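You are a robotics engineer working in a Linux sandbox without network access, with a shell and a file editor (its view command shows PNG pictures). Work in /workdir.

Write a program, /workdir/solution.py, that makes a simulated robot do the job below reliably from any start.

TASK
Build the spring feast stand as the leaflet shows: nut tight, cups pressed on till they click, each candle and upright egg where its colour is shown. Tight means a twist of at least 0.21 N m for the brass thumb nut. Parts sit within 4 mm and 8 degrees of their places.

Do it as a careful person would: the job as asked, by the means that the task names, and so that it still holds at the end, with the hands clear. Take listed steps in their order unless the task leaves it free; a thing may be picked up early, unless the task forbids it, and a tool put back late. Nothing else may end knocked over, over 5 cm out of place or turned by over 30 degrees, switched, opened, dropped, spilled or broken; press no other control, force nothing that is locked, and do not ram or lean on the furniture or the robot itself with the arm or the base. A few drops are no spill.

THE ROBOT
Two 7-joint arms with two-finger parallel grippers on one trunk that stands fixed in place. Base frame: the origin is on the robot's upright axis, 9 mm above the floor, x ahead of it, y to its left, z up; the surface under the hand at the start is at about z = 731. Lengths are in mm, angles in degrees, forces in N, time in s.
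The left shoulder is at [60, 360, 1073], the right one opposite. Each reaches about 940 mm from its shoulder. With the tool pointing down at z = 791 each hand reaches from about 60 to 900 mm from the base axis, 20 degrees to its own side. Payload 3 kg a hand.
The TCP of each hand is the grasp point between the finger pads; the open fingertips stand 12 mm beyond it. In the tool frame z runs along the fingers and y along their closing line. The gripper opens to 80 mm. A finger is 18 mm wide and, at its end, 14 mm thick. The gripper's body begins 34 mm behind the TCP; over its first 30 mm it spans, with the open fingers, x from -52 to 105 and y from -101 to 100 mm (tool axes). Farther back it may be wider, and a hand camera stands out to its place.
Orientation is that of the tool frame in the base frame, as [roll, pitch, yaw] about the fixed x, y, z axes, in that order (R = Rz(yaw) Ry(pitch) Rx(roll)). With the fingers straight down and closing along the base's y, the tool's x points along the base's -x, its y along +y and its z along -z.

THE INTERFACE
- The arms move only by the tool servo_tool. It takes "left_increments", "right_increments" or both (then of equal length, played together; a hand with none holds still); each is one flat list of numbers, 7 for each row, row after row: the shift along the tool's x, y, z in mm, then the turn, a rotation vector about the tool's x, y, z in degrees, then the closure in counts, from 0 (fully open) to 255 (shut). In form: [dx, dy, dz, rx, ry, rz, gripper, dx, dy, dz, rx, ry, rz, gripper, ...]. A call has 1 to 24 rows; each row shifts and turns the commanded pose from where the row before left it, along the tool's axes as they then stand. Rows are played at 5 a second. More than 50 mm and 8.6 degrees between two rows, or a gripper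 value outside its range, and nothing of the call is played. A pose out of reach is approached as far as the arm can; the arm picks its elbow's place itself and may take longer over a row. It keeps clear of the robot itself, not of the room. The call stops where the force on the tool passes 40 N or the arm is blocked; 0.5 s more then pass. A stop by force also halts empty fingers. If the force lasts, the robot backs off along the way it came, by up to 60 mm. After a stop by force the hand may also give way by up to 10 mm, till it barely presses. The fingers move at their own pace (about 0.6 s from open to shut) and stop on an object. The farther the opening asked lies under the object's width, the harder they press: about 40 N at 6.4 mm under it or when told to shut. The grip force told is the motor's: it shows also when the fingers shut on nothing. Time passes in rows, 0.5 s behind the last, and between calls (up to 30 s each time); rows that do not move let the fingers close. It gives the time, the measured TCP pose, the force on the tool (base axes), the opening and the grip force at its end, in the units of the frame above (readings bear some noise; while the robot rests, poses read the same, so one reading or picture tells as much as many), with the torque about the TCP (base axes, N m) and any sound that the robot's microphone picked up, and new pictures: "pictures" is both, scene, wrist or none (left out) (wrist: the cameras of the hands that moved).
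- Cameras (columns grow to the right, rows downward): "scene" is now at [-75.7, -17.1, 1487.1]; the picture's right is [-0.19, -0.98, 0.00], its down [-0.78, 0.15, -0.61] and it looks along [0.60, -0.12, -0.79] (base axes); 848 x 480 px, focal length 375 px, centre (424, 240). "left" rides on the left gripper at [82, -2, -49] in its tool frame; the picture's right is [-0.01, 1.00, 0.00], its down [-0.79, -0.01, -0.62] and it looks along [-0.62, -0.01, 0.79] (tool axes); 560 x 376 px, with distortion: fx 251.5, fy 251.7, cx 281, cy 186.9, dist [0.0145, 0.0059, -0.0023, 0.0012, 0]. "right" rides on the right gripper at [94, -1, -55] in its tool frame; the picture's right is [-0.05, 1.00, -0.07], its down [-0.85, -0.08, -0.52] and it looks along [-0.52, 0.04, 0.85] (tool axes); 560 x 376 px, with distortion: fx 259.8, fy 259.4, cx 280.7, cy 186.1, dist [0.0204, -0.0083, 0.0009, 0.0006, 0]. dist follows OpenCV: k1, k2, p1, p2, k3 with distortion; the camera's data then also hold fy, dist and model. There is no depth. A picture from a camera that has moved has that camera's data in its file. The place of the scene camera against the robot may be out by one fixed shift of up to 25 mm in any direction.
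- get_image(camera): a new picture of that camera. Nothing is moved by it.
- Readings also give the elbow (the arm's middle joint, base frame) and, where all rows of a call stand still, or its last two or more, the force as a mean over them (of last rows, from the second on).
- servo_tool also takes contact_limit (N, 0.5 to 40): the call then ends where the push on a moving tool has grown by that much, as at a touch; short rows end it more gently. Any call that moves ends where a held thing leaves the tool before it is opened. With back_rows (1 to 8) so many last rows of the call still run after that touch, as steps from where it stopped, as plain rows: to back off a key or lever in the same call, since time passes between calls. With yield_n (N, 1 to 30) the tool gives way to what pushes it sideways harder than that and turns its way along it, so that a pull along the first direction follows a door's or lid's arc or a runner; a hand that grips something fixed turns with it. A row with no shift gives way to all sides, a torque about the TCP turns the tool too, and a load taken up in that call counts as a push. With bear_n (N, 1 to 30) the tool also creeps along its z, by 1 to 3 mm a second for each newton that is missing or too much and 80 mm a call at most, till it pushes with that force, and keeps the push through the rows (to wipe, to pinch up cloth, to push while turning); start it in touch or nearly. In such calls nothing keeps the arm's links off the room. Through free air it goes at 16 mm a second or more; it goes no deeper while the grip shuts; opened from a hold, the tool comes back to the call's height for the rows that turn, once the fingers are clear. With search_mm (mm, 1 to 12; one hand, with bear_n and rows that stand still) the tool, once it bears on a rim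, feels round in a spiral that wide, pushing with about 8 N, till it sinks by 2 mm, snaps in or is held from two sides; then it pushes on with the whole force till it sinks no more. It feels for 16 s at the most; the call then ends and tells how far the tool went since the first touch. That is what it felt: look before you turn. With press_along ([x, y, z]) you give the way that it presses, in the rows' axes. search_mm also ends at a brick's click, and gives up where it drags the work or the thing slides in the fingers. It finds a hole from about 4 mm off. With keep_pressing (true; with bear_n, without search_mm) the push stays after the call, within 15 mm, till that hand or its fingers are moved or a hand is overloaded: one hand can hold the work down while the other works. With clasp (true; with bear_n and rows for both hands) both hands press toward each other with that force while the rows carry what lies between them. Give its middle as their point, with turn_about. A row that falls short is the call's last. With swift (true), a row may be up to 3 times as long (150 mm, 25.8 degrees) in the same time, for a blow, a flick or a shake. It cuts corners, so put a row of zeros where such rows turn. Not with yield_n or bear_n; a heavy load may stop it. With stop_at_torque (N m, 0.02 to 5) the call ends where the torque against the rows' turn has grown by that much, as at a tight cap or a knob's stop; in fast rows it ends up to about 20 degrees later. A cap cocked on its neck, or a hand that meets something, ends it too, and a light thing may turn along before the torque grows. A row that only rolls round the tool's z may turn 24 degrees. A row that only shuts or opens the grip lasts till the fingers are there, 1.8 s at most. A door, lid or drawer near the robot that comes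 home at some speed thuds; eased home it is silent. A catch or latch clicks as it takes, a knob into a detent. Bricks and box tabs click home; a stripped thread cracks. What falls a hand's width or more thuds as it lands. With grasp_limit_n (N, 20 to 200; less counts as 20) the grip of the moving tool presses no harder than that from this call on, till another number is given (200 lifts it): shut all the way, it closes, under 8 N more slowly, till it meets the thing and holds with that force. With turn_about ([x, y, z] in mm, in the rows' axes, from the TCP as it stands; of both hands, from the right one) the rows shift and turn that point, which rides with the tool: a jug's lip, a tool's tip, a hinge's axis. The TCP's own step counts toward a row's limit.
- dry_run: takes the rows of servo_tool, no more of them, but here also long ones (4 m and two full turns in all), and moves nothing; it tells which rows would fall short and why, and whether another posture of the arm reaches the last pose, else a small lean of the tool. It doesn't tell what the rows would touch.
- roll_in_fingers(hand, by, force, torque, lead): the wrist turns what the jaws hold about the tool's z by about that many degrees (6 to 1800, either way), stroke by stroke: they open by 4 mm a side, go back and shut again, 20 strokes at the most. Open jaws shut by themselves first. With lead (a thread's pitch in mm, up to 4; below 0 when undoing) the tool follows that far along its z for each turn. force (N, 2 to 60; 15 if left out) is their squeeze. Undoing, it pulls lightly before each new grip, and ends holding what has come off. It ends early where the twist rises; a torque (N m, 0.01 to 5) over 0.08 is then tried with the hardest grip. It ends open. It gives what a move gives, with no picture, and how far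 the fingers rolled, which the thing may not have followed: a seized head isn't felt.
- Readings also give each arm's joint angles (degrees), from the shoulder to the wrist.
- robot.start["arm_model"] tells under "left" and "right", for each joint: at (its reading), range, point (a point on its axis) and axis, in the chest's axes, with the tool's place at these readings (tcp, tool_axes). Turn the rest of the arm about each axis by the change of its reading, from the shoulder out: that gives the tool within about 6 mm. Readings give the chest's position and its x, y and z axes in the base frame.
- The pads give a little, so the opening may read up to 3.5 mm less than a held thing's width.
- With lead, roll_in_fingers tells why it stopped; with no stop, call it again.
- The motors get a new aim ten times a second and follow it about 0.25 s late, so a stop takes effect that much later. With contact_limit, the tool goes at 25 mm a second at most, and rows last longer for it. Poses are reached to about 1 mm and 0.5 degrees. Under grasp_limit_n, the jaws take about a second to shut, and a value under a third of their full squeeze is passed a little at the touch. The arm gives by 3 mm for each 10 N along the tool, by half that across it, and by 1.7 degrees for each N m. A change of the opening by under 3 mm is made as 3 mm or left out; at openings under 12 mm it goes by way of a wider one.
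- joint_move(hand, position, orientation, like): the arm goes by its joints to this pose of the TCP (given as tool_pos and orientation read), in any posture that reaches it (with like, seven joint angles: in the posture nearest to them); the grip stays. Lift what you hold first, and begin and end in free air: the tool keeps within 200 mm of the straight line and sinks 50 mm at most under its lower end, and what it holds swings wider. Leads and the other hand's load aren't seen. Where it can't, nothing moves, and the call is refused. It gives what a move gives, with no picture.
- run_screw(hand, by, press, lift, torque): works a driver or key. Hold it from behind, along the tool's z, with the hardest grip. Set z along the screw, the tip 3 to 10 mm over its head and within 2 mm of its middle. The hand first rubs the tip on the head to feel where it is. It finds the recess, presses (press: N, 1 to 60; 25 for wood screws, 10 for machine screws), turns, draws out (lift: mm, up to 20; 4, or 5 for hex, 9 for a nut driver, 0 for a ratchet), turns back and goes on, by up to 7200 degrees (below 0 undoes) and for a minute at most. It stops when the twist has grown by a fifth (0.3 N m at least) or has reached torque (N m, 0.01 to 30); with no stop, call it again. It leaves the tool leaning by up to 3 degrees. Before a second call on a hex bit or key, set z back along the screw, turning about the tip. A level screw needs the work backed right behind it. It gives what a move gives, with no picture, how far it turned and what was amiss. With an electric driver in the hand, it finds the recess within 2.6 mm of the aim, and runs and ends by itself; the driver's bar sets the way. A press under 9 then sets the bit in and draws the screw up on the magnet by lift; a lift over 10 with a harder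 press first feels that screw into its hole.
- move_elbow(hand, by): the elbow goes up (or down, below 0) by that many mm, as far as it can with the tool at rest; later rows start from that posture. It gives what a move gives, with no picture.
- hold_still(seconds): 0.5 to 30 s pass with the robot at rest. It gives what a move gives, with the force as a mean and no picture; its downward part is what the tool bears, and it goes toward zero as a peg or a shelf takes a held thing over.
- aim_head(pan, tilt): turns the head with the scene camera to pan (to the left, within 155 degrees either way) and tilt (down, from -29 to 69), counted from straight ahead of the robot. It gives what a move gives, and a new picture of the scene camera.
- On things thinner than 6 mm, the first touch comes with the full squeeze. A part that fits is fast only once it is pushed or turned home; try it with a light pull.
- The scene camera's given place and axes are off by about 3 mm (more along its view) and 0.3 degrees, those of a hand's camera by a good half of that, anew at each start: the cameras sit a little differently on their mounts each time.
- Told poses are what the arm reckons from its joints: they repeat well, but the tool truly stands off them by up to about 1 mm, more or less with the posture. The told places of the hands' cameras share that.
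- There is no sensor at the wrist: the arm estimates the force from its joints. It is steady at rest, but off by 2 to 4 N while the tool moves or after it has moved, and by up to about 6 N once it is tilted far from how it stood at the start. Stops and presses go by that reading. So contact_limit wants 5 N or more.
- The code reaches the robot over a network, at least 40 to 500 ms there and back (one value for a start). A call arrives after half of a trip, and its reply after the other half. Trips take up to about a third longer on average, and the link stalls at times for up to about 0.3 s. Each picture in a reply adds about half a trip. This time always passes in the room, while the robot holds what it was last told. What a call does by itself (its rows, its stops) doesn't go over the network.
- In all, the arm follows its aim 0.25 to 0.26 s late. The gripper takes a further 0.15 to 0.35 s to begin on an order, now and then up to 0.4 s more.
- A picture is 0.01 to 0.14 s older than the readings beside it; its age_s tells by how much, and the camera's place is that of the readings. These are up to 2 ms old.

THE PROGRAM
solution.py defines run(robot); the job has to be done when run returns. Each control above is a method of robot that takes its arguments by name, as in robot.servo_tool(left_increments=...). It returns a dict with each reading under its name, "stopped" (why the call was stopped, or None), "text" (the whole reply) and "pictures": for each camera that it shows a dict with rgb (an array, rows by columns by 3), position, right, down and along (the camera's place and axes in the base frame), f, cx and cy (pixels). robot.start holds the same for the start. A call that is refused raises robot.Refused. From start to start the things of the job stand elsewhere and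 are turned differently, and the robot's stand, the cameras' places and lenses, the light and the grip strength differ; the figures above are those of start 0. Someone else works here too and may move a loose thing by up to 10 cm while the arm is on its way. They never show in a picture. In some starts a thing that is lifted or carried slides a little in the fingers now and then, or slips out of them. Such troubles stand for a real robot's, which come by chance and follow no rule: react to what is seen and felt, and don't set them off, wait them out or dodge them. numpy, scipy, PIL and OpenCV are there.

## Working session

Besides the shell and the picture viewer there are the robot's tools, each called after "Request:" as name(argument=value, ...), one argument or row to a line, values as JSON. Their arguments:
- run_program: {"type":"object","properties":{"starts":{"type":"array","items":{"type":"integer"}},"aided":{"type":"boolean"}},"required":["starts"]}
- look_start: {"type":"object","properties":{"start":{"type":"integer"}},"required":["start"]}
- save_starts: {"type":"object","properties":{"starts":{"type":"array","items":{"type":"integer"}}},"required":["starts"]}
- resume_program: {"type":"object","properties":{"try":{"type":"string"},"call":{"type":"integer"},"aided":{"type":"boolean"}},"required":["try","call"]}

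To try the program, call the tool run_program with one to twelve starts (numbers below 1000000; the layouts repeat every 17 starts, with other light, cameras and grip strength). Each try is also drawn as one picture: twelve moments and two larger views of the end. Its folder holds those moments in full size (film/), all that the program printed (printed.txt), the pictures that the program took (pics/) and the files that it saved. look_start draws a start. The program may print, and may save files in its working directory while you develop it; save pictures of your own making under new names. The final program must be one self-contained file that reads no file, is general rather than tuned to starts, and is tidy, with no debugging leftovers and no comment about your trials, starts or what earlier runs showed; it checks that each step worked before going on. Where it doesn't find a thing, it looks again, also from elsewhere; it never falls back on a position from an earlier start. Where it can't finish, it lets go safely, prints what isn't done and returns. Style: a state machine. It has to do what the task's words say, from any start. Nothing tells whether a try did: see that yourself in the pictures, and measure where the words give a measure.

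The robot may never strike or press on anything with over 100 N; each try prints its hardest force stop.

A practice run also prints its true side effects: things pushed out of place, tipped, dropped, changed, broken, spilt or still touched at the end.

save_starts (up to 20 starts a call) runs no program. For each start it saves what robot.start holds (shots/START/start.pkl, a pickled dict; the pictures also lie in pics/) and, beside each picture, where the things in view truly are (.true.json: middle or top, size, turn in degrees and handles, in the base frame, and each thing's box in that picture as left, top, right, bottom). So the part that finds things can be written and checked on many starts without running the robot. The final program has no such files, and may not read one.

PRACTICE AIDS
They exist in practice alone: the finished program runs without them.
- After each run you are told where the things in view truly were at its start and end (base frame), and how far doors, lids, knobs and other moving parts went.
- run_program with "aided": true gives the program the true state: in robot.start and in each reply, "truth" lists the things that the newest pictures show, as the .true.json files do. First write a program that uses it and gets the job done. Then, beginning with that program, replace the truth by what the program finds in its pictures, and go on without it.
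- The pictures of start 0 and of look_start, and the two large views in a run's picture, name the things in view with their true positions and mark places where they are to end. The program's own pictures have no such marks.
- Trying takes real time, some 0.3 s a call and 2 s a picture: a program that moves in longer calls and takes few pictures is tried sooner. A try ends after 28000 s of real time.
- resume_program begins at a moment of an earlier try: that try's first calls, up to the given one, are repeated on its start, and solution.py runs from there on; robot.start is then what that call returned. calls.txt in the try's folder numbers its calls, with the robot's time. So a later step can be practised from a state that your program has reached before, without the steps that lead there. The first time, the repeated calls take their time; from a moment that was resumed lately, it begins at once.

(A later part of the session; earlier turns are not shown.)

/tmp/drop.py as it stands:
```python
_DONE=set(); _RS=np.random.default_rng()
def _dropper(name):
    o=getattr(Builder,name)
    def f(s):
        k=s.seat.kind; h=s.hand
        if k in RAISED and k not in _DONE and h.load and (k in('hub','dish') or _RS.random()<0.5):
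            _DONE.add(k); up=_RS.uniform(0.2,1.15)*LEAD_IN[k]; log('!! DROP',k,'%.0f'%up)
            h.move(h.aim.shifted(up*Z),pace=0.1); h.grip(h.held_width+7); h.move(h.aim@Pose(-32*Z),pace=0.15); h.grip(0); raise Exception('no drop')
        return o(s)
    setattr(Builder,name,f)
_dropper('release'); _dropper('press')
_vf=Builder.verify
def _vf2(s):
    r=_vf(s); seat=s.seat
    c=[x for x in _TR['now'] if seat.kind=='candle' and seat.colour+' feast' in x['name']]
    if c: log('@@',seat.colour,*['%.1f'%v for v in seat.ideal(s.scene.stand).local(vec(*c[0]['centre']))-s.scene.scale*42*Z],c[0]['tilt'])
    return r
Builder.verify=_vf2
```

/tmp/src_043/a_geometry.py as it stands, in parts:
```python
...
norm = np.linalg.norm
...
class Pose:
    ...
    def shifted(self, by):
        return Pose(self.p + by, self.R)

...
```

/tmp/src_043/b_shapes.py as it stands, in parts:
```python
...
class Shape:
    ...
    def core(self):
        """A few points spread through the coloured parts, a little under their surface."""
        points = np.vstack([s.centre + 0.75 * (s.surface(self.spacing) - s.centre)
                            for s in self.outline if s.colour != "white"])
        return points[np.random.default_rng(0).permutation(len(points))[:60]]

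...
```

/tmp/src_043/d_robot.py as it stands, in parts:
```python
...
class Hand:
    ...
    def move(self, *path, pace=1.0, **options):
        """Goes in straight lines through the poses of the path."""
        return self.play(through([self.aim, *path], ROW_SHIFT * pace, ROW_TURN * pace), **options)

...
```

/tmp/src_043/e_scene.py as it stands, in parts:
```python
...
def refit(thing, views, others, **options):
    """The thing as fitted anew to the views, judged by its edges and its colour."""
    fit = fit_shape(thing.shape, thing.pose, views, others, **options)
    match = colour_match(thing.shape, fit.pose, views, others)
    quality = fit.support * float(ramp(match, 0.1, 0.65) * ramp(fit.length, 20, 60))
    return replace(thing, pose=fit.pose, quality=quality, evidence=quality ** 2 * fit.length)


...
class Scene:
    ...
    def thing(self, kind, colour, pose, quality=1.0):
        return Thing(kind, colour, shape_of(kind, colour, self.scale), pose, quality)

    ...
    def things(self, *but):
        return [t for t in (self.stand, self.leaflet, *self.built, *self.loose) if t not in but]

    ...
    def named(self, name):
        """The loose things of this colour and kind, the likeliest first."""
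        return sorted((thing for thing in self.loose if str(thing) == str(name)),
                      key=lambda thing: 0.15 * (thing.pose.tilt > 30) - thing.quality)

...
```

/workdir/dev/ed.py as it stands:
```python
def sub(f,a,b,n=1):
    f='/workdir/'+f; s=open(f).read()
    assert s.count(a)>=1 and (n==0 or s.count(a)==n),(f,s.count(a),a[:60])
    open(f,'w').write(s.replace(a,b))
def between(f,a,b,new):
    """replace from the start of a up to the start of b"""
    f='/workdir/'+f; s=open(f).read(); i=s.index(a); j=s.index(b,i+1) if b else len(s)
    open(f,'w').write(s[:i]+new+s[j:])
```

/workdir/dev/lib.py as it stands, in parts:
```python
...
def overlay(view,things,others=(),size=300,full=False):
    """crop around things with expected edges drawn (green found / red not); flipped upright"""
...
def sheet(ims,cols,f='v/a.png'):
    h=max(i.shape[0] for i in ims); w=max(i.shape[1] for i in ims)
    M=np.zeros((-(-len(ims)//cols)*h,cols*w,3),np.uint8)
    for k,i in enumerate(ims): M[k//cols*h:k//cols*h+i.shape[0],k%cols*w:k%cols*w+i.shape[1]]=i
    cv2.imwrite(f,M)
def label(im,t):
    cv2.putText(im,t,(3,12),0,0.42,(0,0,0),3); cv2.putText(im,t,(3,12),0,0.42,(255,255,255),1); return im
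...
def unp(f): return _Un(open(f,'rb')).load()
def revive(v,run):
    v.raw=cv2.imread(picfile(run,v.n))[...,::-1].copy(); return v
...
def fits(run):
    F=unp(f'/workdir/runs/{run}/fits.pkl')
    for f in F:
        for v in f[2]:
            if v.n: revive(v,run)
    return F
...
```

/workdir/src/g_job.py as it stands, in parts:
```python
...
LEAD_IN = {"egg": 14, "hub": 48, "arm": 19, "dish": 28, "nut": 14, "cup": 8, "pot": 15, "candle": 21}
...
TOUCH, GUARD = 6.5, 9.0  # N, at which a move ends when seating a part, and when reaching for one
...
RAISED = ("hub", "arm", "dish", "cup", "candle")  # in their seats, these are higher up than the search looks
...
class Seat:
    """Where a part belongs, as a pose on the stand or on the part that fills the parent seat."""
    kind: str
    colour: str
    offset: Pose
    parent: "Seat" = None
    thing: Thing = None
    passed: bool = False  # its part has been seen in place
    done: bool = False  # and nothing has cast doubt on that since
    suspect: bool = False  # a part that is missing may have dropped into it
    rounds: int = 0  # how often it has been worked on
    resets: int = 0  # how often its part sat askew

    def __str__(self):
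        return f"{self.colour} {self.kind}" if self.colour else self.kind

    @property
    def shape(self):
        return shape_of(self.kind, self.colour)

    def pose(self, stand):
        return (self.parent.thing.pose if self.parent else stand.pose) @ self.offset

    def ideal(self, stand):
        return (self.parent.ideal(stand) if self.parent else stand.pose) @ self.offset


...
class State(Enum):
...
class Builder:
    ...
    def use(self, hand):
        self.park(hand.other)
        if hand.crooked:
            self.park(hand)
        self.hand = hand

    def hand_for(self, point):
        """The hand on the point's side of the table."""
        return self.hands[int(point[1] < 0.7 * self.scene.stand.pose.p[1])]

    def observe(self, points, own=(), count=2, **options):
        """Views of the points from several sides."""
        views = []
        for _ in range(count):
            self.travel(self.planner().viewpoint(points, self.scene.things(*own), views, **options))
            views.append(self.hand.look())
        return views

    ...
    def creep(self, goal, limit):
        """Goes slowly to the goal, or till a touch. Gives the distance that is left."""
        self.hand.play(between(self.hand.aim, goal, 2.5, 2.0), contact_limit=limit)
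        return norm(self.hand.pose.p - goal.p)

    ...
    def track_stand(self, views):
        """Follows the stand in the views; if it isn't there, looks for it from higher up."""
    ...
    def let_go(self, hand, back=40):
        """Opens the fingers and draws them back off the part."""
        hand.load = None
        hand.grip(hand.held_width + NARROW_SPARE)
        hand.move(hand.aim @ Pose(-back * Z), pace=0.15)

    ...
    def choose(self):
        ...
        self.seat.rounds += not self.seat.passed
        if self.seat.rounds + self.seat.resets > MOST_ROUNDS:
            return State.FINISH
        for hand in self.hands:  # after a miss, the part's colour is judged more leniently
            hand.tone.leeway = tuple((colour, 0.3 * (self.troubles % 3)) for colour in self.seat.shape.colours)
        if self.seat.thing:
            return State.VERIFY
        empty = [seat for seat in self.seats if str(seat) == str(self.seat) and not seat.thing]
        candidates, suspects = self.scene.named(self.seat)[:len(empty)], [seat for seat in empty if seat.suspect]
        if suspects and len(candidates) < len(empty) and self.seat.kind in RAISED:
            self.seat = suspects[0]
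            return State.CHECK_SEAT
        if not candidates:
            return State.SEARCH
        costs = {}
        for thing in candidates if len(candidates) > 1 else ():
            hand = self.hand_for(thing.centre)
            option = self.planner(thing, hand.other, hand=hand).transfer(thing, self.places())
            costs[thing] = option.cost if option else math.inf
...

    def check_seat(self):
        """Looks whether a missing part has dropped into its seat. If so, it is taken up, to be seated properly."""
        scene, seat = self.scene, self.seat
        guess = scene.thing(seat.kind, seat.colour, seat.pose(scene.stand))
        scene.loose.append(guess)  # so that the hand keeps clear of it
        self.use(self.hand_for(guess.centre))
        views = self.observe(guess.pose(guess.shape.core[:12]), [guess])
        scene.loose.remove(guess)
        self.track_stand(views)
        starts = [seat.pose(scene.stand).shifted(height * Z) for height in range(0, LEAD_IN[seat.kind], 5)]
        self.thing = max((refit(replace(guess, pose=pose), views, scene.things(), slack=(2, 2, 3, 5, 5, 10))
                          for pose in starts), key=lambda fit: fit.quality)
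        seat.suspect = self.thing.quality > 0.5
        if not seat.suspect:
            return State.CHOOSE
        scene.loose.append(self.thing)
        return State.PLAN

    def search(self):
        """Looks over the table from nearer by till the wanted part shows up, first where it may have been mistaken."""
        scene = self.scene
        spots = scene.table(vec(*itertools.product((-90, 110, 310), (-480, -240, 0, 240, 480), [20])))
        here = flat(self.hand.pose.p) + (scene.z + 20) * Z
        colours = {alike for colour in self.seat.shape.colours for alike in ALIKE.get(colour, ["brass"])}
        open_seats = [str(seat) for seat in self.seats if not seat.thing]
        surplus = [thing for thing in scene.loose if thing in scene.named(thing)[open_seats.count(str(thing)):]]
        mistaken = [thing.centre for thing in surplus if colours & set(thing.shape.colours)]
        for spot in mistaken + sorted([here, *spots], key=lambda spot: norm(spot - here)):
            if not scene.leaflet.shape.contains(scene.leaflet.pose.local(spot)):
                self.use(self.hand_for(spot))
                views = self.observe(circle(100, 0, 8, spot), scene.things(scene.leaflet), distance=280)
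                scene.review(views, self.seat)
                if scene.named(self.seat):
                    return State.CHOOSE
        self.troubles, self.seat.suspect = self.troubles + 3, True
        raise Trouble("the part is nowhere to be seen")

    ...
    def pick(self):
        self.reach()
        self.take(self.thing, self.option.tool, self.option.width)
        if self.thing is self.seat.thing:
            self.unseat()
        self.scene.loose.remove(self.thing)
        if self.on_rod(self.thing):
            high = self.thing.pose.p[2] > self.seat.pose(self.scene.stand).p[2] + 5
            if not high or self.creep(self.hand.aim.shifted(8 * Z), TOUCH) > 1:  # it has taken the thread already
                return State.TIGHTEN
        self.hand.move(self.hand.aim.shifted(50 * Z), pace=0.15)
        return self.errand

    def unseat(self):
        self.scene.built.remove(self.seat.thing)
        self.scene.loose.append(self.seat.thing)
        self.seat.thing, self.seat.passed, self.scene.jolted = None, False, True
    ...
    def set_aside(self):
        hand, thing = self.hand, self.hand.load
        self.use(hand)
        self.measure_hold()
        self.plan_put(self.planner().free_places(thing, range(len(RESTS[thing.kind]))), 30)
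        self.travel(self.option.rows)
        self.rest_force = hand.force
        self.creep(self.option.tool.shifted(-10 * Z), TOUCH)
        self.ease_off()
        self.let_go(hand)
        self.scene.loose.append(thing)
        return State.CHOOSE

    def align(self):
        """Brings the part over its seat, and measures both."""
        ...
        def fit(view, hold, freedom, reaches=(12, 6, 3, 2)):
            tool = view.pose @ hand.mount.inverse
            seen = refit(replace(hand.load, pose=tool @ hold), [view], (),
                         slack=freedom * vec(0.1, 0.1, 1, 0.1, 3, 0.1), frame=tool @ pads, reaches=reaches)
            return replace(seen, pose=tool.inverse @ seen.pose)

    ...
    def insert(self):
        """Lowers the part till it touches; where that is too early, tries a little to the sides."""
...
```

```bash
cd /workdir && f=runs/048_start78/log.txt; grep -E "sight (arm|hub)|stand \(" $f | cut -c1-150; sed -n '/^ALIGN arm #614/,/^ALIGN arm #678/p' $f | grep -v " pic$" | grep -v -E "servo [0-9]+ (\(|contac=9)" | sed -E "s/\{'stopped.*//; s/ w .*//" | cut -c1-130 | head -30; python3 - <<'EOF'
import sys; sys.path.insert(0,'/workdir/dev')
from lib import *
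run='048_start78'
F=unp(f'/workdir/runs/{run}/fits.pkl'); ims=[]
for k in (69,74,76,79):
    shape,pose,views,others,a,kw,f=F[k]
    for v in views:
        revive(v,run); ims.append(label(overlay(v,[(shape,f.pose)],others,size=280),f'{k} #{v.n}'))
sheet(ims,4)
EOF
```

```text
  stand (495.1 26.5 732.1) yaw 14.2 scale 0.9984 ['red', 'blue', 'green', 'yellow', 'blue', 'green', 'yellow', 'red'] 21
  sight hub fit41 True q0.89 off (-0.2 0.4 0.6) ideal (-0.2 0.4 0.6) tilt 0.4 err(0.5 0.2 -0.0) tilt 0/0 dyaw 0
  sight arm fit46 True q0.65 off (0.3 0.0 -0.0) ideal (0.3 0.0 -0.0) tilt 5.7 err(1.1 1.3 -0.5) tilt 6/4 dyaw 1
  sight arm fit51 True q0.83 off (1.1 -0.4 0.0) ideal (1.1 -0.4 0.0) tilt 4.0 err(0.5 0.6 -0.3) tilt 4/5 dyaw 1
  sight arm fit71 True q0.94 off (0.5 0.0 1.3) ideal (0.5 0.0 1.3) tilt 3.1 err(0.5 0.0 0.3) tilt 3/3 dyaw 0
ALIGN arm #614 t1551
  hold arm ref 613 q 0.84 0.92 prior err(0.9 0.6 -0.2) tilt 0/0 dyaw -0
  fit73 r137 [616, 618] d (-1.3 0.8 -0.0) rot (0.0 -0.0 -0.1) sup 0.64 len 2159
  fit74 r37 [616, 618] d (-0.2 0.7 0.0) rot (-0.0 -0.0 1.5) sup 0.74 len 921
INSERT arm #619 t1564
   #622 l servo 18 contac=6.5 (521.0 35.7 876.0) F(0 0 2) M 0.0
   #625 l servo 20 contac=6.5 (521.0 35.3 875.8) F(1 -0 1) M 0.01
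   #628 l servo 20 contac=6.5 (520.9 35.9 876.0) F(1 0 2) M 0.02
   #631 l servo 20 contac=6.5 (520.8 36.7 875.9) F(0 1 2) M -0.05
   #634 l servo 20 contac=6.5 (520.4 34.6 875.8) F(1 0 2) M -0.03
   #637 l servo 20 contac=6.5 (522.7 36.1 875.8) F(1 0 2) M -0.08
   #640 l servo 20 contac=6.5 (519.5 35.2 875.9) F(0 0 3) M -0.04
   #643 l servo 20 contac=6.5 (522.7 35.9 876.0) F(-0 0 2) M -0.07
   #646 l servo 20 contac=6.5 (522.5 36.9 875.8) F(1 1 2) M 0.02
   #649 l servo 20 contac=6.5 (518.8 33.9 875.9) F(0 1 3) M 0.01
   #652 l servo 20 contac=6.5 (519.3 35.7 875.9) F(0 -1 3) M 0.01
   #655 l servo 20 contac=6.5 (522.3 37.8 875.9) F(-0 0 2) M 0.1
   #658 l servo 20 contac=6.5 (519.0 35.6 875.8) F(2 -0 2) M -0.07
   #661 l servo 20 contac=6.5 (522.4 35.8 875.8) F(1 0 1) M 0.01
   #664 l servo 20 contac=6.5 (519.7 33.5 875.9) F(2 -0 2) M 0.02
   #667 l servo 20 contac=6.5 (521.2 34.0 875.9) F(1 -1 2) M -0.06
   #670 l servo 20 contac=6.5 (520.4 38.1 866.9) F(0 -0 2) M 0.17
   #673 l servo 16 contac=6.5 (523.3 36.4 866.8) F(1 2 2) M -0.11
   #676 l servo 16 contac=6.5 (519.5 33.5 867.0) F(-1 3 1) M 0.02
!! insert (arm): the part does not go into its seat
RECOVER arm #677 t1707
   #678 l servo 14 contac=18.0 (519.7 31.5 906.8) F(0 1 -1) M -0.13
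ALIGN arm #678 t1714
```

View /workdir/v/a.png

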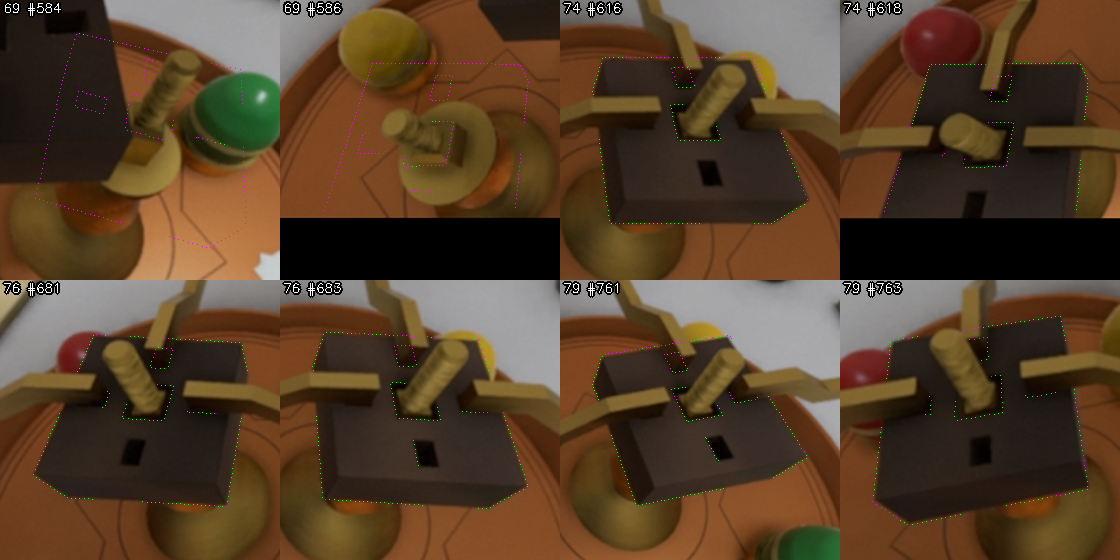

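```bash
cd /workdir && cat runs/0[234]*/log.txt runs/043*/printed.txt | grep -o -E "The \w+( \w+)? sits askew" | sed -E 's/(red|blue|green|yellow) //' | sort | uniq -c; for p in "78 blue.egg" "80 blue.egg" "80 blue.candle"; do set -- $p; f=runs/048_start$1/log.txt; n=$(grep -n -m1 "insert ($2): the part does not" $f | cut -d: -f1); a=$(head -$n $f | grep -n "^PLAN" | tail -1 | cut -d: -f1); echo "== $p"; sed -n "$a,$((n+130))p" $f | grep -v " pic$" | sed -E "s/\{'stopped.*//; s/ j3 .*//" | awk '/^INSERT/{c=0;ins=1} /^(!!|RECOVER|RELEASE)/{ins=0} {if(ins){if(c++<4)print} else if($0 ~ /^(  hold|  = |  fit|!!|SET|ALIGN)|grasp_/)print}' | cut -c1-165 | head -22; done
```

```text
     19 The candle sits askew
     34 The egg sits askew
      1 The pot sits askew
== 78 blue.egg
  = blue egg (316.7 -38.4 757.4) tilt 0.0 q 0.84 err(-0.3 -0.4 0.4) tilt 0/0 dyaw -0 | ALIGN cost 20 lean 0 spin 27
  fit7 r26 [62] d (0.3 -0.0 -0.0) rot (-0.2 -0.3 -0.9) sup 0.89 len 356
   #64 r servo 1 grasp_=35 (317.4 -37.7 757.8) F(-1 -0 1) M 0.17 w 37.8
ALIGN blue egg #66 t254
  hold blue egg ref 65 q prior err(0.7 0.6 -11.4) tilt 0/3 dyaw 0
  fit8 r137 [68, 70] d (-0.1 -0.9 -0.0) rot (-0.0 -0.0 -0.1) sup 0.84 len 3380
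INSERT blue egg #70 t261
   #71 r servo 7 (423.0 69.6 797.6) F(-0 -1 0) M 0.01 w 36.6
   #72 r servo 4 contac=9.0 (423.1 70.2 783.0) F(0 -1 1) M 0.14 w 36.6
   #73 r servo 15 contac=6.5 (422.3 70.9 775.7) F(-0 -2 0) M 0.13 w 36.6
!! insert (blue egg): the part does not go into its seat
ALIGN blue egg #129 t358
  hold blue egg ref 65 q prior err(0.8 0.6 -11.1) tilt 0/2 dyaw -0
  fit9 r137 [132, 134] d (0.6 0.1 0.0) rot (-0.0 -0.0 -0.1) sup 0.82 len 3360
INSERT blue egg #134 t370
   #135 r servo 7 (423.6 70.7 797.5) F(-1 -0 -0) M 0.15 w 36.5
   #136 r servo 4 contac=9.0 (425.2 69.5 783.3) F(0 -1 1) M 0.16 w 36.5
   #137 r servo 15 contac=6.5 (423.2 70.8 776.2) F(-3 -0 1) M 0.14 w 36.5
!! insert (blue egg): the part does not go into its seat
SET_ASIDE blue egg #193 t473
  hold blue egg ref 65 q prior err(43.8 -57.9 62.3) tilt 0/2 dyaw -0
  = blue egg (763.9 -458.6 757.3) tilt 0.0 q 0.84 err(-0.1 -0.6 0.3) tilt 0/0 dyaw -0 | ALIGN cost 9 lean 0 spin 7
== 80 blue.egg
  = blue egg (814.6 -323.7 763.6) tilt 23.4 q 0.74 err(0.6 -0.7 5.6) tilt 23/180 dyaw 0 | ALIGN cost 19 lean 23 spin -137
  fit8 r26 [78] d (0.9 1.4 -0.1) rot (-0.2 0.3 -1.3) sup 0.48 len 399
   #80 r servo 1 grasp_=35 (814.0 -324.2 764.2) F(0 1 -3) M 0.04 w 37.1
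ALIGN blue egg #82 t276
  hold blue egg ref 81 q prior err(3.7 -0.1 -4.7) tilt 0/156 dyaw -0
  fit9 r135 [84, 86] d (-0.3 -0.3 -0.0) rot (-0.0 0.0 0.1) sup 0.88 len 3023
INSERT blue egg #86 t286
   #87 r servo 7 (524.5 37.6 800.2) F(2 1 -3) M 0.05 w 37.1
   #88 r servo 4 contac=9.0 (523.6 37.9 785.1) F(2 1 -2) M 0.1 w 37.1
   #89 r servo 14 contac=6.5 (523.7 37.5 777.9) F(2 1 -2) M 0.07 w 37.1
!! insert (blue egg): the part does not go into its seat
ALIGN blue egg #146 t377
  hold blue egg ref 81 q prior err(4.5 0.1 -4.3) tilt 20/127 dyaw -0
  fit10 r135 [148, 150] d (0.4 0.7 -0.0) rot (0.0 -0.0 0.2) sup 0.83 len 2546
INSERT blue egg #150 t391
   #151 r servo 7 (523.7 40.8 801.1) F(-1 3 -1) M 0.06 w 37.1
   #152 r servo 4 contac=9.0 (523.7 40.0 786.0) F(1 1 -1) M 0.08 w 37.1
   #153 r servo 15 contac=6.5 (523.8 40.2 777.5) F(3 2 -3) M 0.07 w 37.1
!! insert (blue egg): the part does not go into its seat
  fit11 r135 [211, 213, 215] d (-0.1 -0.6 0.0) rot (-0.0 -0.0 -0.3) sup 0.83 len 4054
SET_ASIDE blue egg #215 t496
  hold blue egg ref 81 q prior err(3.7 -0.2 -2.7) tilt 20/125 dyaw -0
== 80 blue.candle
  = blue candle (670.1 -37.7 895.4) tilt 1.2 q 0.88 err(0.1 -0.7 -1.6) tilt 1/1 dyaw 0 | ALIGN cost 0 lean 1 spin 13
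  fit144 r41 [1104] d (0.3 0.3 0.0) rot (-0.0 0.1 0.0) sup 0.92 len 214
   #1106 r servo 1 grasp_=30 (670.8 -37.9 921.5) F(2 3 -0) M 0.2 w 19.0
ALIGN blue candle #1108 t2656
  hold blue candle ref 1107 q 0.62 0.56 prior err(-0.2 -0.6 -12.0) tilt 1/2 dyaw 0
  fit145 r135 [1110, 1112] d (-0.1 0.3 0.0) rot (-0.0 -0.0 -0.1) sup 0.74 len 1042
  fit146 r19 [1110, 1112] d (-0.4 0.1 0.7) rot (-0.1 -0.1 -0.0) sup 0.96 len 537
INSERT blue candle #1113 t2664
   #1114 r servo 5 (668.8 -36.9 962.0) F(3 2 -1) M 0.05 w 18.4
   #1115 r servo 4 contac=9.0 (669.7 -37.7 948.0) F(3 1 -2) M 0.1 w 18.4
   #1116 r servo 17 contac=6.5 (669.6 -36.8 933.5) F(2 2 -2) M 0.06 w 18.4
!! insert (blue candle): the part does not go into its seat
ALIGN blue candle #1172 t2873
  hold blue candle ref 1107 q 0.61 0.62 prior err(0.7 0.0 -9.9) tilt 1/1 dyaw -0
  fit147 r135 [1174, 1176] d (-0.1 0.1 0.0) rot (-0.0 -0.0 0.1) sup 0.79 len 1034
  fit148 r19 [1174, 1176] d (0.1 -0.8 -0.1) rot (0.5 -0.3 0.0) sup 0.92 len 508
INSERT blue candle #1177 t2883
   #1178 r servo 5 (668.2 -38.9 962.8) F(3 2 -1) M 0.1 w 18.4
   #1179 r servo 4 contac=9.0 (669.5 -38.9 948.3) F(2 3 -1) M 0.11 w 18.4
   #1180 r servo 17 contac=6.5 (668.7 -38.1 933.1) F(1 2 0) M 0.06 w 18.4
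!! insert (blue candle): the part does not go into its seat
SET_ASIDE blue candle #1237 t3095
```

```bash
cd /workdir && python3 - <<'EOF'
import sys; sys.path.insert(0,'dev')
from ed import sub, between
f='src/g_job.py'
sub(f,'''        candidates, suspects = self.scene.named(self.seat)[:len(empty)], [seat for seat in empty if seat.suspect]
        if suspects and len(candidates) < len(empty) and self.seat.kind in RAISED:
''','''        candidates, suspects = self.scene.named(self.seat)[:len(empty)], [seat for seat in empty if seat.suspect]
        if suspects and self.seat.kind in RAISED:
''')
between(f,'    def check_seat(self):','    def search(self):','''    def check_seat(self):
        """Looks whether a lost part has dropped into its seat."""
        scene, seat = self.scene, self.seat
        guess = scene.thing(seat.kind, seat.colour, seat.pose(scene.stand))
        scene.loose = [guess] + [thing for thing in scene.loose if norm(thing.centre - guess.centre) > 15]
        self.use(self.hand_for(guess.centre))
        views = self.observe(guess.pose(guess.shape.core[:12]), [guess])
        scene.loose.remove(guess)
        self.track_stand(views)
        starts = [seat.pose(scene.stand).shifted(height * Z) for height in range(0, LEAD_IN[seat.kind], 5)]
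        self.thing = max((refit(replace(guess, pose=pose), views, scene.things(), slack=(2, 2, 3, 5, 5, 10))
                          for pose in starts), key=lambda fit: fit.quality)
        if self.thing.quality < 0.5:
            seat.suspect = False
            return State.CHOOSE
        if seat.kind == "cup":  # it has yet to be pressed on
            scene.loose.append(self.thing)
            return State.PLAN
        seat.thing = self.thing
        scene.built.append(self.thing)
        return State.VERIFY

''')
sub(f,'''                return State.TIGHTEN
        self.hand.move(self.hand.aim.shifted(50 * Z), pace=0.15)
''','''                return State.TIGHTEN
        on_peg = self.thing.kind == "cup" and norm(self.thing.pose.p - self.seat.pose(self.scene.stand).p) < 10
        if on_peg and self.creep(self.hand.aim.shifted(20 * Z), TOUCH) > 2:  # it has snapped on already
            self.hand.move(self.option.tool, pace=0.1)
            return State.RELEASE
        self.hand.move(self.hand.aim.shifted(50 * Z), pace=0.15)
''')
sub(f,'''        self.let_go(hand)
        self.scene.loose.append(thing)
        return State.CHOOSE
''','''        self.let_go(hand)
        self.scene.loose.append(thing)
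        self.seat.suspect &= str(thing) != str(self.seat)
        return State.CHOOSE
''')
sub(f,'''# a part that is missing may have dropped into it''','''# a part that got lost may have dropped into it''')
EOF
diff /tmp/src_043/g_job.py src/g_job.py; grep -h -A12 "^CHECK_SEAT cup" runs/048_start{64,79,80,82}/log.txt | grep -E "^  fit.* r1[89] |  = " | cut -c1-120
```

```text
17a18
> CUP_PLAY = 1.0  # how far a candle's foot can stand from the middle of its cup
20a22
> RAISED = ("hub", "arm", "dish", "cup", "candle")  # in their seats, these are higher up than the search looks
34a37
>     suspect: bool = False  # a part that got lost may have dropped into it
69a73
>     CHECK_SEAT = auto()
294,295c298,302
<         wanted = sum(str(seat) == str(self.seat) and not seat.thing for seat in self.seats)
<         candidates = self.scene.named(self.seat)[:wanted]
---
>         empty = [seat for seat in self.seats if str(seat) == str(self.seat) and not seat.thing]
>         candidates, suspects = self.scene.named(self.seat)[:len(empty)], [seat for seat in empty if seat.suspect]
>         if suspects and self.seat.kind in RAISED:
>             self.seat = suspects[0]
>             return State.CHECK_SEAT
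307a315,336
>     def check_seat(self):
>         """Looks whether a lost part has dropped into its seat."""
>         scene, seat = self.scene, self.seat
>         guess = scene.thing(seat.kind, seat.colour, seat.pose(scene.stand))
>         scene.loose = [guess] + [thing for thing in scene.loose if norm(thing.centre - guess.centre) > 15]
>         self.use(self.hand_for(guess.centre))
>         views = self.observe(guess.pose(guess.shape.core[:12]), [guess])
>         scene.loose.remove(guess)
>         self.track_stand(views)
>         starts = [seat.pose(scene.stand).shifted(height * Z) for height in range(0, LEAD_IN[seat.kind], 5)]
>         self.thing = max((refit(replace(guess, pose=pose), views, scene.things(), slack=(2, 2, 3, 5, 5, 10))
>                           for pose in starts), key=lambda fit: fit.quality)
>         if self.thing.quality < 0.5:
>             seat.suspect = False
>             return State.CHOOSE
>         if seat.kind == "cup":  # it has yet to be pressed on
>             scene.loose.append(self.thing)
>             return State.PLAN
>         seat.thing = self.thing
>         scene.built.append(self.thing)
>         return State.VERIFY
> 
324c353
<         self.troubles += 3
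---
>         self.troubles, self.seat.suspect = self.troubles + 3, True
420a450,453
>         on_peg = self.thing.kind == "cup" and norm(self.thing.pose.p - self.seat.pose(self.scene.stand).p) < 10
>         if on_peg and self.creep(self.hand.aim.shifted(20 * Z), TOUCH) > 2:  # it has snapped on already
>             self.hand.move(self.option.tool, pace=0.1)
>             return State.RELEASE
474a508
>         self.seat.suspect &= str(thing) != str(self.seat)
548a583
>             astray = flat(pose(seat.shape.centre) - seat.ideal(stand).p)  # the arms sag in the hub
549a585
>             pose = pose.shifted(-min(norm(astray), CUP_PLAY) * unit(astray))
555c591,593
<         axis = self.seat.pose(self.scene.stand).R[:, 2]
---
>         seat = self.seat.pose(self.scene.stand)
>         axis = unit(seat(LEAD_IN[kind] * Z) - (tool @ hand.hold).p) if kind == "candle" else seat.R[:, 2]
>         self.seat.suspect = True
  = cup (645.1 -131.5 875.6) tilt 1.7 q 0.89  | ALIGN cost 0 lean 2 spin 12
  = cup (539.9 -15.2 872.1) tilt 2.0 q 0.87  | ALIGN cost 2 lean 2 spin 20
  fit114 r19 [969, 971] d (0.5 1.5 -0.2) rot (-0.3 -1.1 -1.0) sup 0.96 len 624
  fit115 r19 [969, 971] d (0.5 1.5 -5.2) rot (-0.3 -1.1 -0.7) sup 0.96 len 621
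  = cup (587.6 67.6 859.9) tilt 1.9 q 0.96  | ALIGN cost 2 lean 2 spin -16
  fit97 r18 [739, 741] d (-0.5 0.4 1.0) rot (-1.1 0.2 0.2) sup 0.87 len 494
  fit98 r18 [739, 741] d (-0.5 0.4 -3.9) rot (-0.9 0.1 3.6) sup 0.87 len 495
  = cup (573.3 97.6 865.5) tilt 1.9 q 0.87 err(-0.7 -0.4 -0.5) tilt 2/1 dyaw -0 | ALIGN cost 1 lean 2 spin -15
```

```bash
cd /workdir && ./mk "$(cat /tmp/drop.py)"
```

```text
(no output)
```

Request:
run_program(
  starts=[66,78,68,71,72,74],
  aided=true,
)

```text
start 66: the program ran to its end; ended at 1684 s after 858 calls; force stops 0; side effects: none; picture: runs/049_start66/film.png
truly, at the start (base frame, mm): copper feast stand middle [485.0, 140.0, 801.0], turned -87.0 degrees; walnut hub block middle [377.0, 385.0, 757.0], turned 129.0 degrees; copper top dish middle [398.0, 481.0, 761.0], turned 30.0 degrees; ribboned wheat pot middle [282.0, 482.0, 781.0], turned -110.0 degrees; brass candle arm middle [562.0, 486.0, 761.0], turned -37.0 degrees; red feast candle middle [595.0, -148.0, 788.0], turned 88.0 degrees; red wooden egg middle [702.0, -241.0, 764.0], turned 179.0 degrees; brass candle arm middle [462.0, 630.0, 753.0], turned 134.0 degrees; blue feast candle middle [598.0, -190.0, 788.0], turned -48.0 degrees; blue wooden egg middle [305.0, 127.0, 764.0], turned -1.0 degrees; brass candle arm middle [724.0, 447.0, 753.0], turned 34.0 degrees; green feast candle middle [607.0, -317.0, 788.0], turned 114.0 degrees; green wooden egg middle [509.0, -197.0, 774.0], turned -112.0 degrees; brass candle arm middle [643.0, 220.0, 753.0], turned 87.0 degrees; yellow feast candle middle [598.0, -233.0, 788.0], turned -5.0 degrees; yellow wooden egg middle [514.0, -260.0, 774.0], turned 129.0 degrees
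truly, at the end (base frame, mm): copper feast stand middle [483.0, 141.0, 801.0], turned -87.0 degrees; walnut hub block middle [483.0, 140.0, 828.0], turned -179.0 degrees; copper top dish middle [483.0, 140.0, 851.0], turned 10.0 degrees; ribboned wheat pot middle [483.0, 141.0, 892.0], turned -140.0 degrees; red feast candle middle [486.0, 49.0, 897.0], turned 78.0 degrees; red wooden egg middle [538.0, 200.0, 770.0], turned -119.0 degrees; brass candle arm middle [539.0, 142.0, 836.0], turned 1.0 degrees; blue feast candle middle [575.0, 143.0, 897.0], turned -82.0 degrees; blue wooden egg middle [424.0, 195.0, 770.0], turned 14.0 degrees; brass candle arm middle [482.0, 196.0, 836.0], turned 91.0 degrees; green feast candle middle [481.0, 232.0, 897.0], turned 146.0 degrees; green wooden egg middle [429.0, 81.0, 770.0], turned -114.0 degrees; brass candle arm middle [428.0, 139.0, 836.0], turned -179.0 degrees; yellow feast candle middle [389.0, 138.0, 897.0], turned 19.0 degrees; yellow wooden egg middle [543.0, 86.0, 770.0], turned 109.0 degrees; brass candle cup middle [486.0, 50.0, 861.0], turned 100.0 degrees
The feast stand is built.

start 78: the program ran to its end; ended at 1533 s after 652 calls; force stops 0; side effects: none; picture: runs/049_start78/film.png
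truly, at the start (base frame, mm): copper feast stand middle [495.0, 27.0, 796.0], turned -76.0 degrees; walnut hub block middle [386.0, 295.0, 750.0], turned 118.0 degrees; copper top dish middle [403.0, 417.0, 754.0], turned 154.0 degrees; ribboned wheat pot middle [534.0, 385.0, 784.0], turned -13.0 degrees; brass candle arm middle [652.0, 469.0, 745.0], turned 112.0 degrees; red feast candle middle [630.0, -376.0, 782.0], turned 25.0 degrees; red wooden egg middle [531.0, -341.0, 768.0], turned -57.0 degrees; brass candle arm middle [673.0, 163.0, 745.0], turned -91.0 degrees; blue feast candle middle [593.0, -198.0, 782.0], turned -116.0 degrees; blue wooden egg middle [317.0, -38.0, 757.0], turned -14.0 degrees; brass candle arm middle [732.0, 384.0, 745.0], turned 173.0 degrees; green feast candle middle [596.0, -260.0, 782.0], turned 147.0 degrees; green wooden egg middle [435.0, -327.0, 766.0], turned 146.0 degrees; brass candle arm middle [451.0, 212.0, 754.0], turned 172.0 degrees; yellow feast candle middle [602.0, -342.0, 782.0], turned -7.0 degrees; yellow wooden egg middle [525.0, -275.0, 768.0], turned -149.0 degrees
truly, at the end (base frame, mm): copper feast stand middle [495.0, 27.0, 796.0], turned -76.0 degrees; copper top dish middle [496.0, 27.0, 848.0], turned 152.0 degrees; ribboned wheat pot middle [534.0, 385.0, 784.0], turned -13.0 degrees; brass candle arm middle [439.0, 13.0, 833.0], turned -166.0 degrees; red feast candle middle [629.0, -376.0, 782.0], turned 25.0 degrees; red wooden egg middle [539.0, 100.0, 764.0], turned -78.0 degrees; brass candle arm middle [552.0, 42.0, 833.0], turned 14.0 degrees; blue feast candle middle [593.0, -198.0, 782.0], turned -116.0 degrees; blue wooden egg middle [423.0, 71.0, 764.0], turned -21.0 degrees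; brass candle arm middle [481.0, 84.0, 833.0], turned 104.0 degrees; green feast candle middle [596.0, -260.0, 782.0], turned 147.0 degrees; green wooden egg middle [452.0, -46.0, 764.0], turned 174.0 degrees; brass candle arm middle [510.0, -29.0, 833.0], turned -76.0 degrees; yellow feast candle middle [601.0, -342.0, 782.0], turned -7.0 degrees; yellow wooden egg middle [568.0, -16.0, 764.0], turned -149.0 degrees; brass thumb nut middle [302.0, 272.0, 738.0], turned 137.0 degrees
Not done: nut, cup, cup, cup, cup, pot,

start 68: the program ran to its end; ended at 1728 s after 842 calls; force stops 0; side effects: none; picture: runs/049_start68/film.png
truly, at the start (base frame, mm): copper feast stand middle [446.0, -135.0, 795.0], turned -78.0 degrees; walnut hub block middle [372.0, 144.0, 749.0], turned -91.0 degrees; copper top dish middle [398.0, 239.0, 753.0], turned -64.0 degrees; ribboned wheat pot middle [400.0, 58.0, 783.0], turned -112.0 degrees; brass candle arm middle [719.0, 219.0, 744.0], turned 77.0 degrees; red feast candle middle [502.0, -433.0, 781.0], turned -96.0 degrees; red wooden egg middle [232.0, -415.0, 756.0], turned 89.0 degrees; brass candle arm middle [592.0, 84.0, 752.0], turned -151.0 degrees; blue feast candle middle [521.0, -397.0, 781.0], turned -153.0 degrees; blue wooden egg middle [416.0, -495.0, 767.0], turned 162.0 degrees; brass candle arm middle [595.0, 203.0, 756.0], turned 83.0 degrees; green feast candle middle [497.0, -524.0, 781.0], turned 23.0 degrees; green wooden egg middle [426.0, -429.0, 767.0], turned 81.0 degrees; brass candle arm middle [597.0, 2.0, 749.0], turned -13.0 degrees; yellow feast candle middle [516.0, -558.0, 781.0], turned 126.0 degrees; yellow wooden egg middle [506.0, -341.0, 765.0],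 turned -114.0 degrees
truly, at the end (base frame, mm): copper feast stand middle [447.0, -135.0, 795.0], turned -78.0 degrees; walnut hub block middle [447.0, -135.0, 824.0], turned 13.0 degrees; copper top dish middle [447.0, -134.0, 848.0], turned -135.0 degrees; ribboned wheat pot middle [447.0, -134.0, 891.0], turned -114.0 degrees; brass candle arm middle [434.0, -78.0, 832.0], turned 103.0 degrees; red wooden egg middle [493.0, -63.0, 763.0], turned 116.0 degrees; brass candle arm middle [460.0, -191.0, 832.0], turned -77.0 degrees; blue wooden egg middle [376.0, -89.0, 763.0], turned 140.0 degrees; brass candle arm middle [390.0, -147.0, 832.0], turned -167.0 degrees; green wooden egg middle [401.0, -206.0, 763.0], turned 73.0 degrees; brass candle arm middle [504.0, -122.0, 833.0], turned 13.0 degrees; yellow feast candle middle [351.0, -156.0, 896.0], turned 166.0 degrees; yellow wooden egg middle [518.0, -181.0, 763.0], turned -57.0 degrees; brass candle cup middle [540.0, -114.0, 859.0], turned 78.0 degrees; brass candle cup middle [355.0, -155.0, 858.0], turned -137.0 degrees; candle board middle [406.0, -460.0, 745.0], turned -99.0 degrees
The feast stand is built.

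start 71: the program ran to its end; ended at 2090 s after 1144 calls; force stops 0; side effects: none; picture: runs/049_start71/film.png
truly, at the start (base frame, mm): copper feast stand middle [470.0, -133.0, 798.0], turned -107.0 degrees; walnut hub block middle [429.0, 153.0, 753.0], turned -158.0 degrees; copper top dish middle [471.0, 271.0, 757.0], turned 96.0 degrees; ribboned wheat pot middle [427.0, 55.0, 786.0], turned 79.0 degrees; brass candle arm middle [733.0, 247.0, 748.0], turned 35.0 degrees; red feast candle middle [575.0, -409.0, 785.0], turned -95.0 degrees; red wooden egg middle [305.0, -443.0, 760.0], turned -35.0 degrees; brass candle arm middle [491.0, 129.0, 757.0], turned -68.0 degrees; blue feast candle middle [594.0, -369.0, 785.0], turned 149.0 degrees; blue wooden egg middle [304.0, -234.0, 760.0], turned 156.0 degrees; brass candle arm middle [610.0, 279.0, 757.0], turned -122.0 degrees; green feast candle middle [563.0, -564.0, 785.0], turned 108.0 degrees; green wooden egg middle [493.0, -419.0, 771.0], turned 71.0 degrees; brass candle arm middle [543.0, 27.0, 748.0], turned 15.0 degrees; yellow feast candle middle [562.0, -480.0, 785.0], turned 129.0 degrees; yellow wooden egg middle [482.0, -484.0, 771.0], turned 55.0 degrees
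truly, at the end (base frame, mm): copper feast stand middle [470.0, -133.0, 798.0], turned -107.0 degrees; walnut hub block middle [470.0, -133.0, 827.0], turned 165.0 degrees; copper top dish middle [471.0, 271.0, 757.0], turned 96.0 degrees; ribboned wheat pot middle [427.0, 55.0, 786.0], turned 79.0 degrees; brass candle arm middle [456.0, -188.0, 834.0], turned -105.0 degrees; red feast candle middle [574.0, -408.0, 785.0], turned -95.0 degrees; red wooden egg middle [544.0, -94.0, 767.0], turned -39.0 degrees; brass candle arm middle [525.0, -148.0, 835.0], turned -15.0 degrees; blue feast candle middle [594.0, -368.0, 785.0], turned 149.0 degrees; blue wooden egg middle [432.0, -59.0, 767.0], turned -168.0 degrees; brass candle arm middle [746.0, 350.0, 748.0], turned 30.0 degrees; green feast candle middle [562.0, -563.0, 785.0], turned 108.0 degrees; green wooden egg middle [396.0, -172.0, 767.0], turned 128.0 degrees; brass candle arm middle [415.0, -118.0, 835.0], turned 165.0 degrees; yellow feast candle middle [562.0, -480.0, 785.0], turned 129.0 degrees; yellow wooden egg middle [509.0, -207.0, 767.0], turned 27.0 degrees
Not done: arm, arm, dish, nut, cup, cup,

start 72: the program ran to its end; ended at 1914 s after 909 calls; force stops 0; side effects: none; picture: runs/049_start72/film.png
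truly, at the start (base frame, mm): copper feast stand middle [577.0, -88.0, 799.0], turned -82.0 degrees; walnut hub block middle [476.0, 154.0, 753.0], turned -157.0 degrees; copper top dish middle [462.0, 257.0, 757.0], turned 126.0 degrees; ribboned wheat pot middle [443.0, 383.0, 777.0], turned 20.0 degrees; brass candle arm middle [567.0, 275.0, 757.0], turned 46.0 degrees; red feast candle middle [627.0, -389.0, 785.0], turned -14.0 degrees; red wooden egg middle [575.0, -562.0, 760.0], turned -104.0 degrees; brass candle arm middle [540.0, 97.0, 756.0], turned 84.0 degrees; blue feast candle middle [625.0, -512.0, 785.0], turned 159.0 degrees; blue wooden egg middle [476.0, -609.0, 760.0], turned 67.0 degrees; brass candle arm middle [607.0, 408.0, 748.0], turned 50.0 degrees; green feast candle middle [647.0, -305.0, 785.0], turned 141.0 degrees; green wooden egg middle [557.0, -438.0, 771.0], turned -112.0 degrees; brass candle arm middle [605.0, 228.0, 757.0], turned -15.0 degrees; yellow feast candle middle [653.0, -456.0, 785.0], turned 2.0 degrees; yellow wooden egg middle [556.0, -372.0, 770.0], turned -29.0 degrees
truly, at the end (base frame, mm): copper feast stand middle [577.0, -88.0, 799.0], turned -82.0 degrees; walnut hub block middle [577.0, -88.0, 827.0], turned -82.0 degrees; copper top dish middle [578.0, -88.0, 850.0], turned 110.0 degrees; ribboned wheat pot middle [577.0, -88.0, 893.0], turned -2.0 degrees; brass candle arm middle [585.0, -145.0, 835.0], turned -82.0 degrees; red wooden egg middle [628.0, -21.0, 767.0], turned 136.0 degrees; brass candle arm middle [520.0, -96.0, 835.0], turned -172.0 degrees; blue feast candle middle [672.0, -75.0, 898.0], turned 179.0 degrees; blue wooden egg middle [510.0, -37.0, 767.0], turned 88.0 degrees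; brass candle arm middle [569.0, -31.0, 835.0], turned 98.0 degrees; green feast candle middle [564.0, 5.0, 899.0], turned 161.0 degrees; green wooden egg middle [527.0, -155.0, 767.0], turned -84.0 degrees; brass candle arm middle [634.0, -80.0, 835.0], turned 8.0 degrees; yellow feast candle middle [483.0, -102.0, 898.0], turned 26.0 degrees; yellow wooden egg middle [644.0, -138.0, 767.0], turned -16.0 degrees; brass candle cup middle [564.0, 4.0, 861.0], turned 19.0 degrees
The feast stand is built.

start 74: the program ran to its end; ended at 1541 s after 799 calls; force stops 0; side effects: none; picture: runs/049_start74/film.png
truly, at the start (base frame, mm): copper feast stand middle [490.0, -96.0, 808.0], turned -101.0 degrees; walnut hub block middle [382.0, 211.0, 765.0], turned 160.0 degrees; copper top dish middle [363.0, 309.0, 768.0], turned 108.0 degrees; ribboned wheat pot middle [290.0, 95.0, 788.0], turned 79.0 degrees; brass candle arm middle [492.0, 423.0, 760.0], turned 6.0 degrees; red feast candle middle [622.0, -346.0, 795.0], turned 127.0 degrees; red wooden egg middle [516.0, -348.0, 781.0], turned -80.0 degrees; brass candle arm middle [500.0, 180.0, 768.0], turned 44.0 degrees; blue feast candle middle [595.0, -274.0, 795.0], turned -143.0 degrees; blue wooden egg middle [612.0, -549.0, 771.0], turned 113.0 degrees; brass candle arm middle [657.0, 282.0, 760.0], turned -84.0 degrees; green feast candle middle [579.0, -468.0, 795.0], turned -173.0 degrees; green wooden egg middle [513.0, -411.0, 781.0], turned 28.0 degrees; brass candle arm middle [312.0, -93.0, 760.0], turned -36.0 degrees; yellow feast candle middle [592.0, -399.0, 795.0], turned 45.0 degrees; yellow wooden egg middle [448.0, -406.0, 779.0], turned -61.0 degrees
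truly, at the end (base frame, mm): copper feast stand middle [491.0, -95.0, 808.0], turned -100.0 degrees; walnut hub block middle [491.0, -95.0, 835.0], turned 169.0 degrees; copper top dish middle [491.0, -95.0, 857.0], turned 148.0 degrees; ribboned wheat pot middle [492.0, -93.0, 898.0], turned 83.0 degrees; brass candle arm middle [481.0, -148.0, 842.0], turned -101.0 degrees; red feast candle middle [474.0, -184.0, 902.0], turned 145.0 degrees; red wooden egg middle [556.0, -49.0, 778.0], turned -112.0 degrees; brass candle arm middle [545.0, -105.0, 842.0], turned -11.0 degrees; blue feast candle middle [580.0, -112.0, 902.0], turned -128.0 degrees; blue wooden egg middle [446.0, -29.0, 778.0], turned 125.0 degrees; brass candle arm middle [437.0, -85.0, 842.0], turned 169.0 degrees; green feast candle middle [509.0, -6.0, 902.0], turned -138.0 degrees; green wooden egg middle [425.0, -140.0, 778.0], turned 37.0 degrees; brass candle arm middle [502.0, -41.0, 842.0], turned 79.0 degrees; yellow feast candle middle [402.0, -78.0, 902.0], turned 75.0 degrees; yellow wooden egg middle [536.0, -160.0, 778.0], turned -67.0 degrees
The feast stand is built.
```

```bash
cd /workdir && for d in runs/049_*; do echo "== $d"; grep -E "^(@@|!!|CHECK_SEAT|SEARCH)" $d/log.txt | grep -v -E "aim_head|(release|press) .* slipped" | cut -c1-90 | paste -sd'|'; done
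```

```text
== runs/049_start66
!! DROP hub 22|CHECK_SEAT hub #167 t444|!! DROP arm 19|CHECK_SEAT arm #222 t544|!! DROP dish 30|CHECK_SEAT dish #337 t761|!! hand_over (nut): no free way for the hand|!! align (nut): there is no room to put the part down|!! align (nut): there is no room to put the part down|!! DROP cup 9|CHECK_SEAT cup #590 t1433|!! DROP candle 10|CHECK_SEAT blue candle #747 t1801|@@ blue 3.0 -2.5 -1.2 2|@@ green 1.3 -3.4 -1.2 2|@@ yellow 4.7 -0.9 -1.2 6|@@ red 4.6 -0.2 -1.2 2|!! The feast stand is built.
== runs/049_start68
!! DROP hub 26|CHECK_SEAT hub #164 t533|!! DROP arm 19|CHECK_SEAT arm #244 t684|!! The arm sits askew, and is set anew.|!! DROP dish 15|CHECK_SEAT dish #356 t922|!! DROP cup 8|CHECK_SEAT cup #570 t1468|!! DROP candle 20|CHECK_SEAT blue candle #730 t1819|@@ blue 1.0 0.6 -1.8 1|@@ green 3.7 0.9 -2.8 2|@@ yellow 5.8 0.5 -2.8 6|@@ red 3.3 0.9 -2.8 2|!! The feast stand is built.
== runs/049_start71
!! DROP hub 45|CHECK_SEAT hub #163 t530|!! DROP arm 12|CHECK_SEAT arm #244 t688|!! insert (arm): the part does not go into its seat|!! insert (arm): the part does not go into its seat|!! insert (arm): the part does not go into its seat|!! insert (arm): the part does not go into its seat|!! insert (arm): the part does not go into its seat|!! insert (arm): the part does not go into its seat|!! insert (arm): the part does not go into its seat|!! insert (arm): the part does not go into its seat|!! insert (arm): the part does not go into its seat|!! insert (arm): the part does not go into its seat|!! insert (arm): the part does not go into its seat|!! insert (arm): the part does not go into its seat|!! Not done: arm, arm, dish, nut, cup, cup, cup, cup, pot, blue candle, green candle, yell
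== runs/049_start72
!! align (red egg): the red egg slipped out of the fingers|SEARCH red egg #44 t185|!! The red egg sits askew, and is set anew.|!! align (red egg): there is no room to put the part down|!! align (red egg): there is no room to put the part down|!! The red egg sits askew, and is set anew.|!! DROP hub 15|CHECK_SEAT hub #249 t661|!! DROP arm 19|CHECK_SEAT arm #306 t768|!! DROP dish 11|CHECK_SEAT dish #393 t929|!! locate (nut): the part is not where it was|!! pick (nut): the nut slipped out of the fingers|SEARCH nut #420 t975|!! DROP cup 6|CHECK_SEAT cup #679 t1689|@@ blue 3.3 -0.7 -2.5 2|@@ green 1.7 -0.0 -1.5 1|@@ yellow 3.4 1.0 -2.5 2|@@ red 2.6 1.3 -1.5 2|!! The feast stand is built.
== runs/049_start74
!! DROP hub 26|CHECK_SEAT hub #167 t480|!! DROP arm 7|CHECK_SEAT arm #199 t533|!! DROP dish 22|CHECK_SEAT dish #302 t731|!! DROP cup 4|CHECK_SEAT cup #483 t1186|CHECK_SEAT cup #512 t1254|!! pick (cup): the part is not where it was|!! locate (cup): the part is not where it was|@@ blue 3.2 -0.9 -2.9 2|!! DROP candle 16|CHECK_SEAT green candle #710 t1737|@@ green 2.1 -1.9 -2.9 2|@@ yellow 3.9 -0.3 -2.9 3|@@ red 3.6 -0.3 -2.9 2|!! The feast stand is built.
== runs/049_start78
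!! DROP hub 22|CHECK_SEAT hub #161 t525|!! DROP arm 17|CHECK_SEAT arm #192 t580|!! The arm sits askew, and is set anew.|!! insert (arm): the part does not go into its seat|!! insert (arm): the part does not go into its seat|!! pick (dish): the dish slipped out of the fingers|!! DROP dish 15|CHECK_SEAT dish #519 t1268|!! locate (nut): the part is not where it was|!! locate (nut): the part is not where it was|SEARCH nut #539 t1310|!! locate (nut): the part is not where it was|!! locate (nut): the part is not where it was|!! pick (nut): the part is not where it was|!! locate (nut): the part is not where it was|!! pick (nut): the nut slipped out of the fingers|SEARCH nut #592 t1447|!! locate (nut): the part is not where it was|!! locate (nut): the part is not where it was|!! locate (nut): the part is not where it was|!! locate (nut): the part is not where it was|!! locate (nut): the part is not where it was|!! locate (nut): the part is not where it was|!! Not done: nut, cup, cup, cup, cup, pot, blue candle, green candle, yellow candle, red c
```

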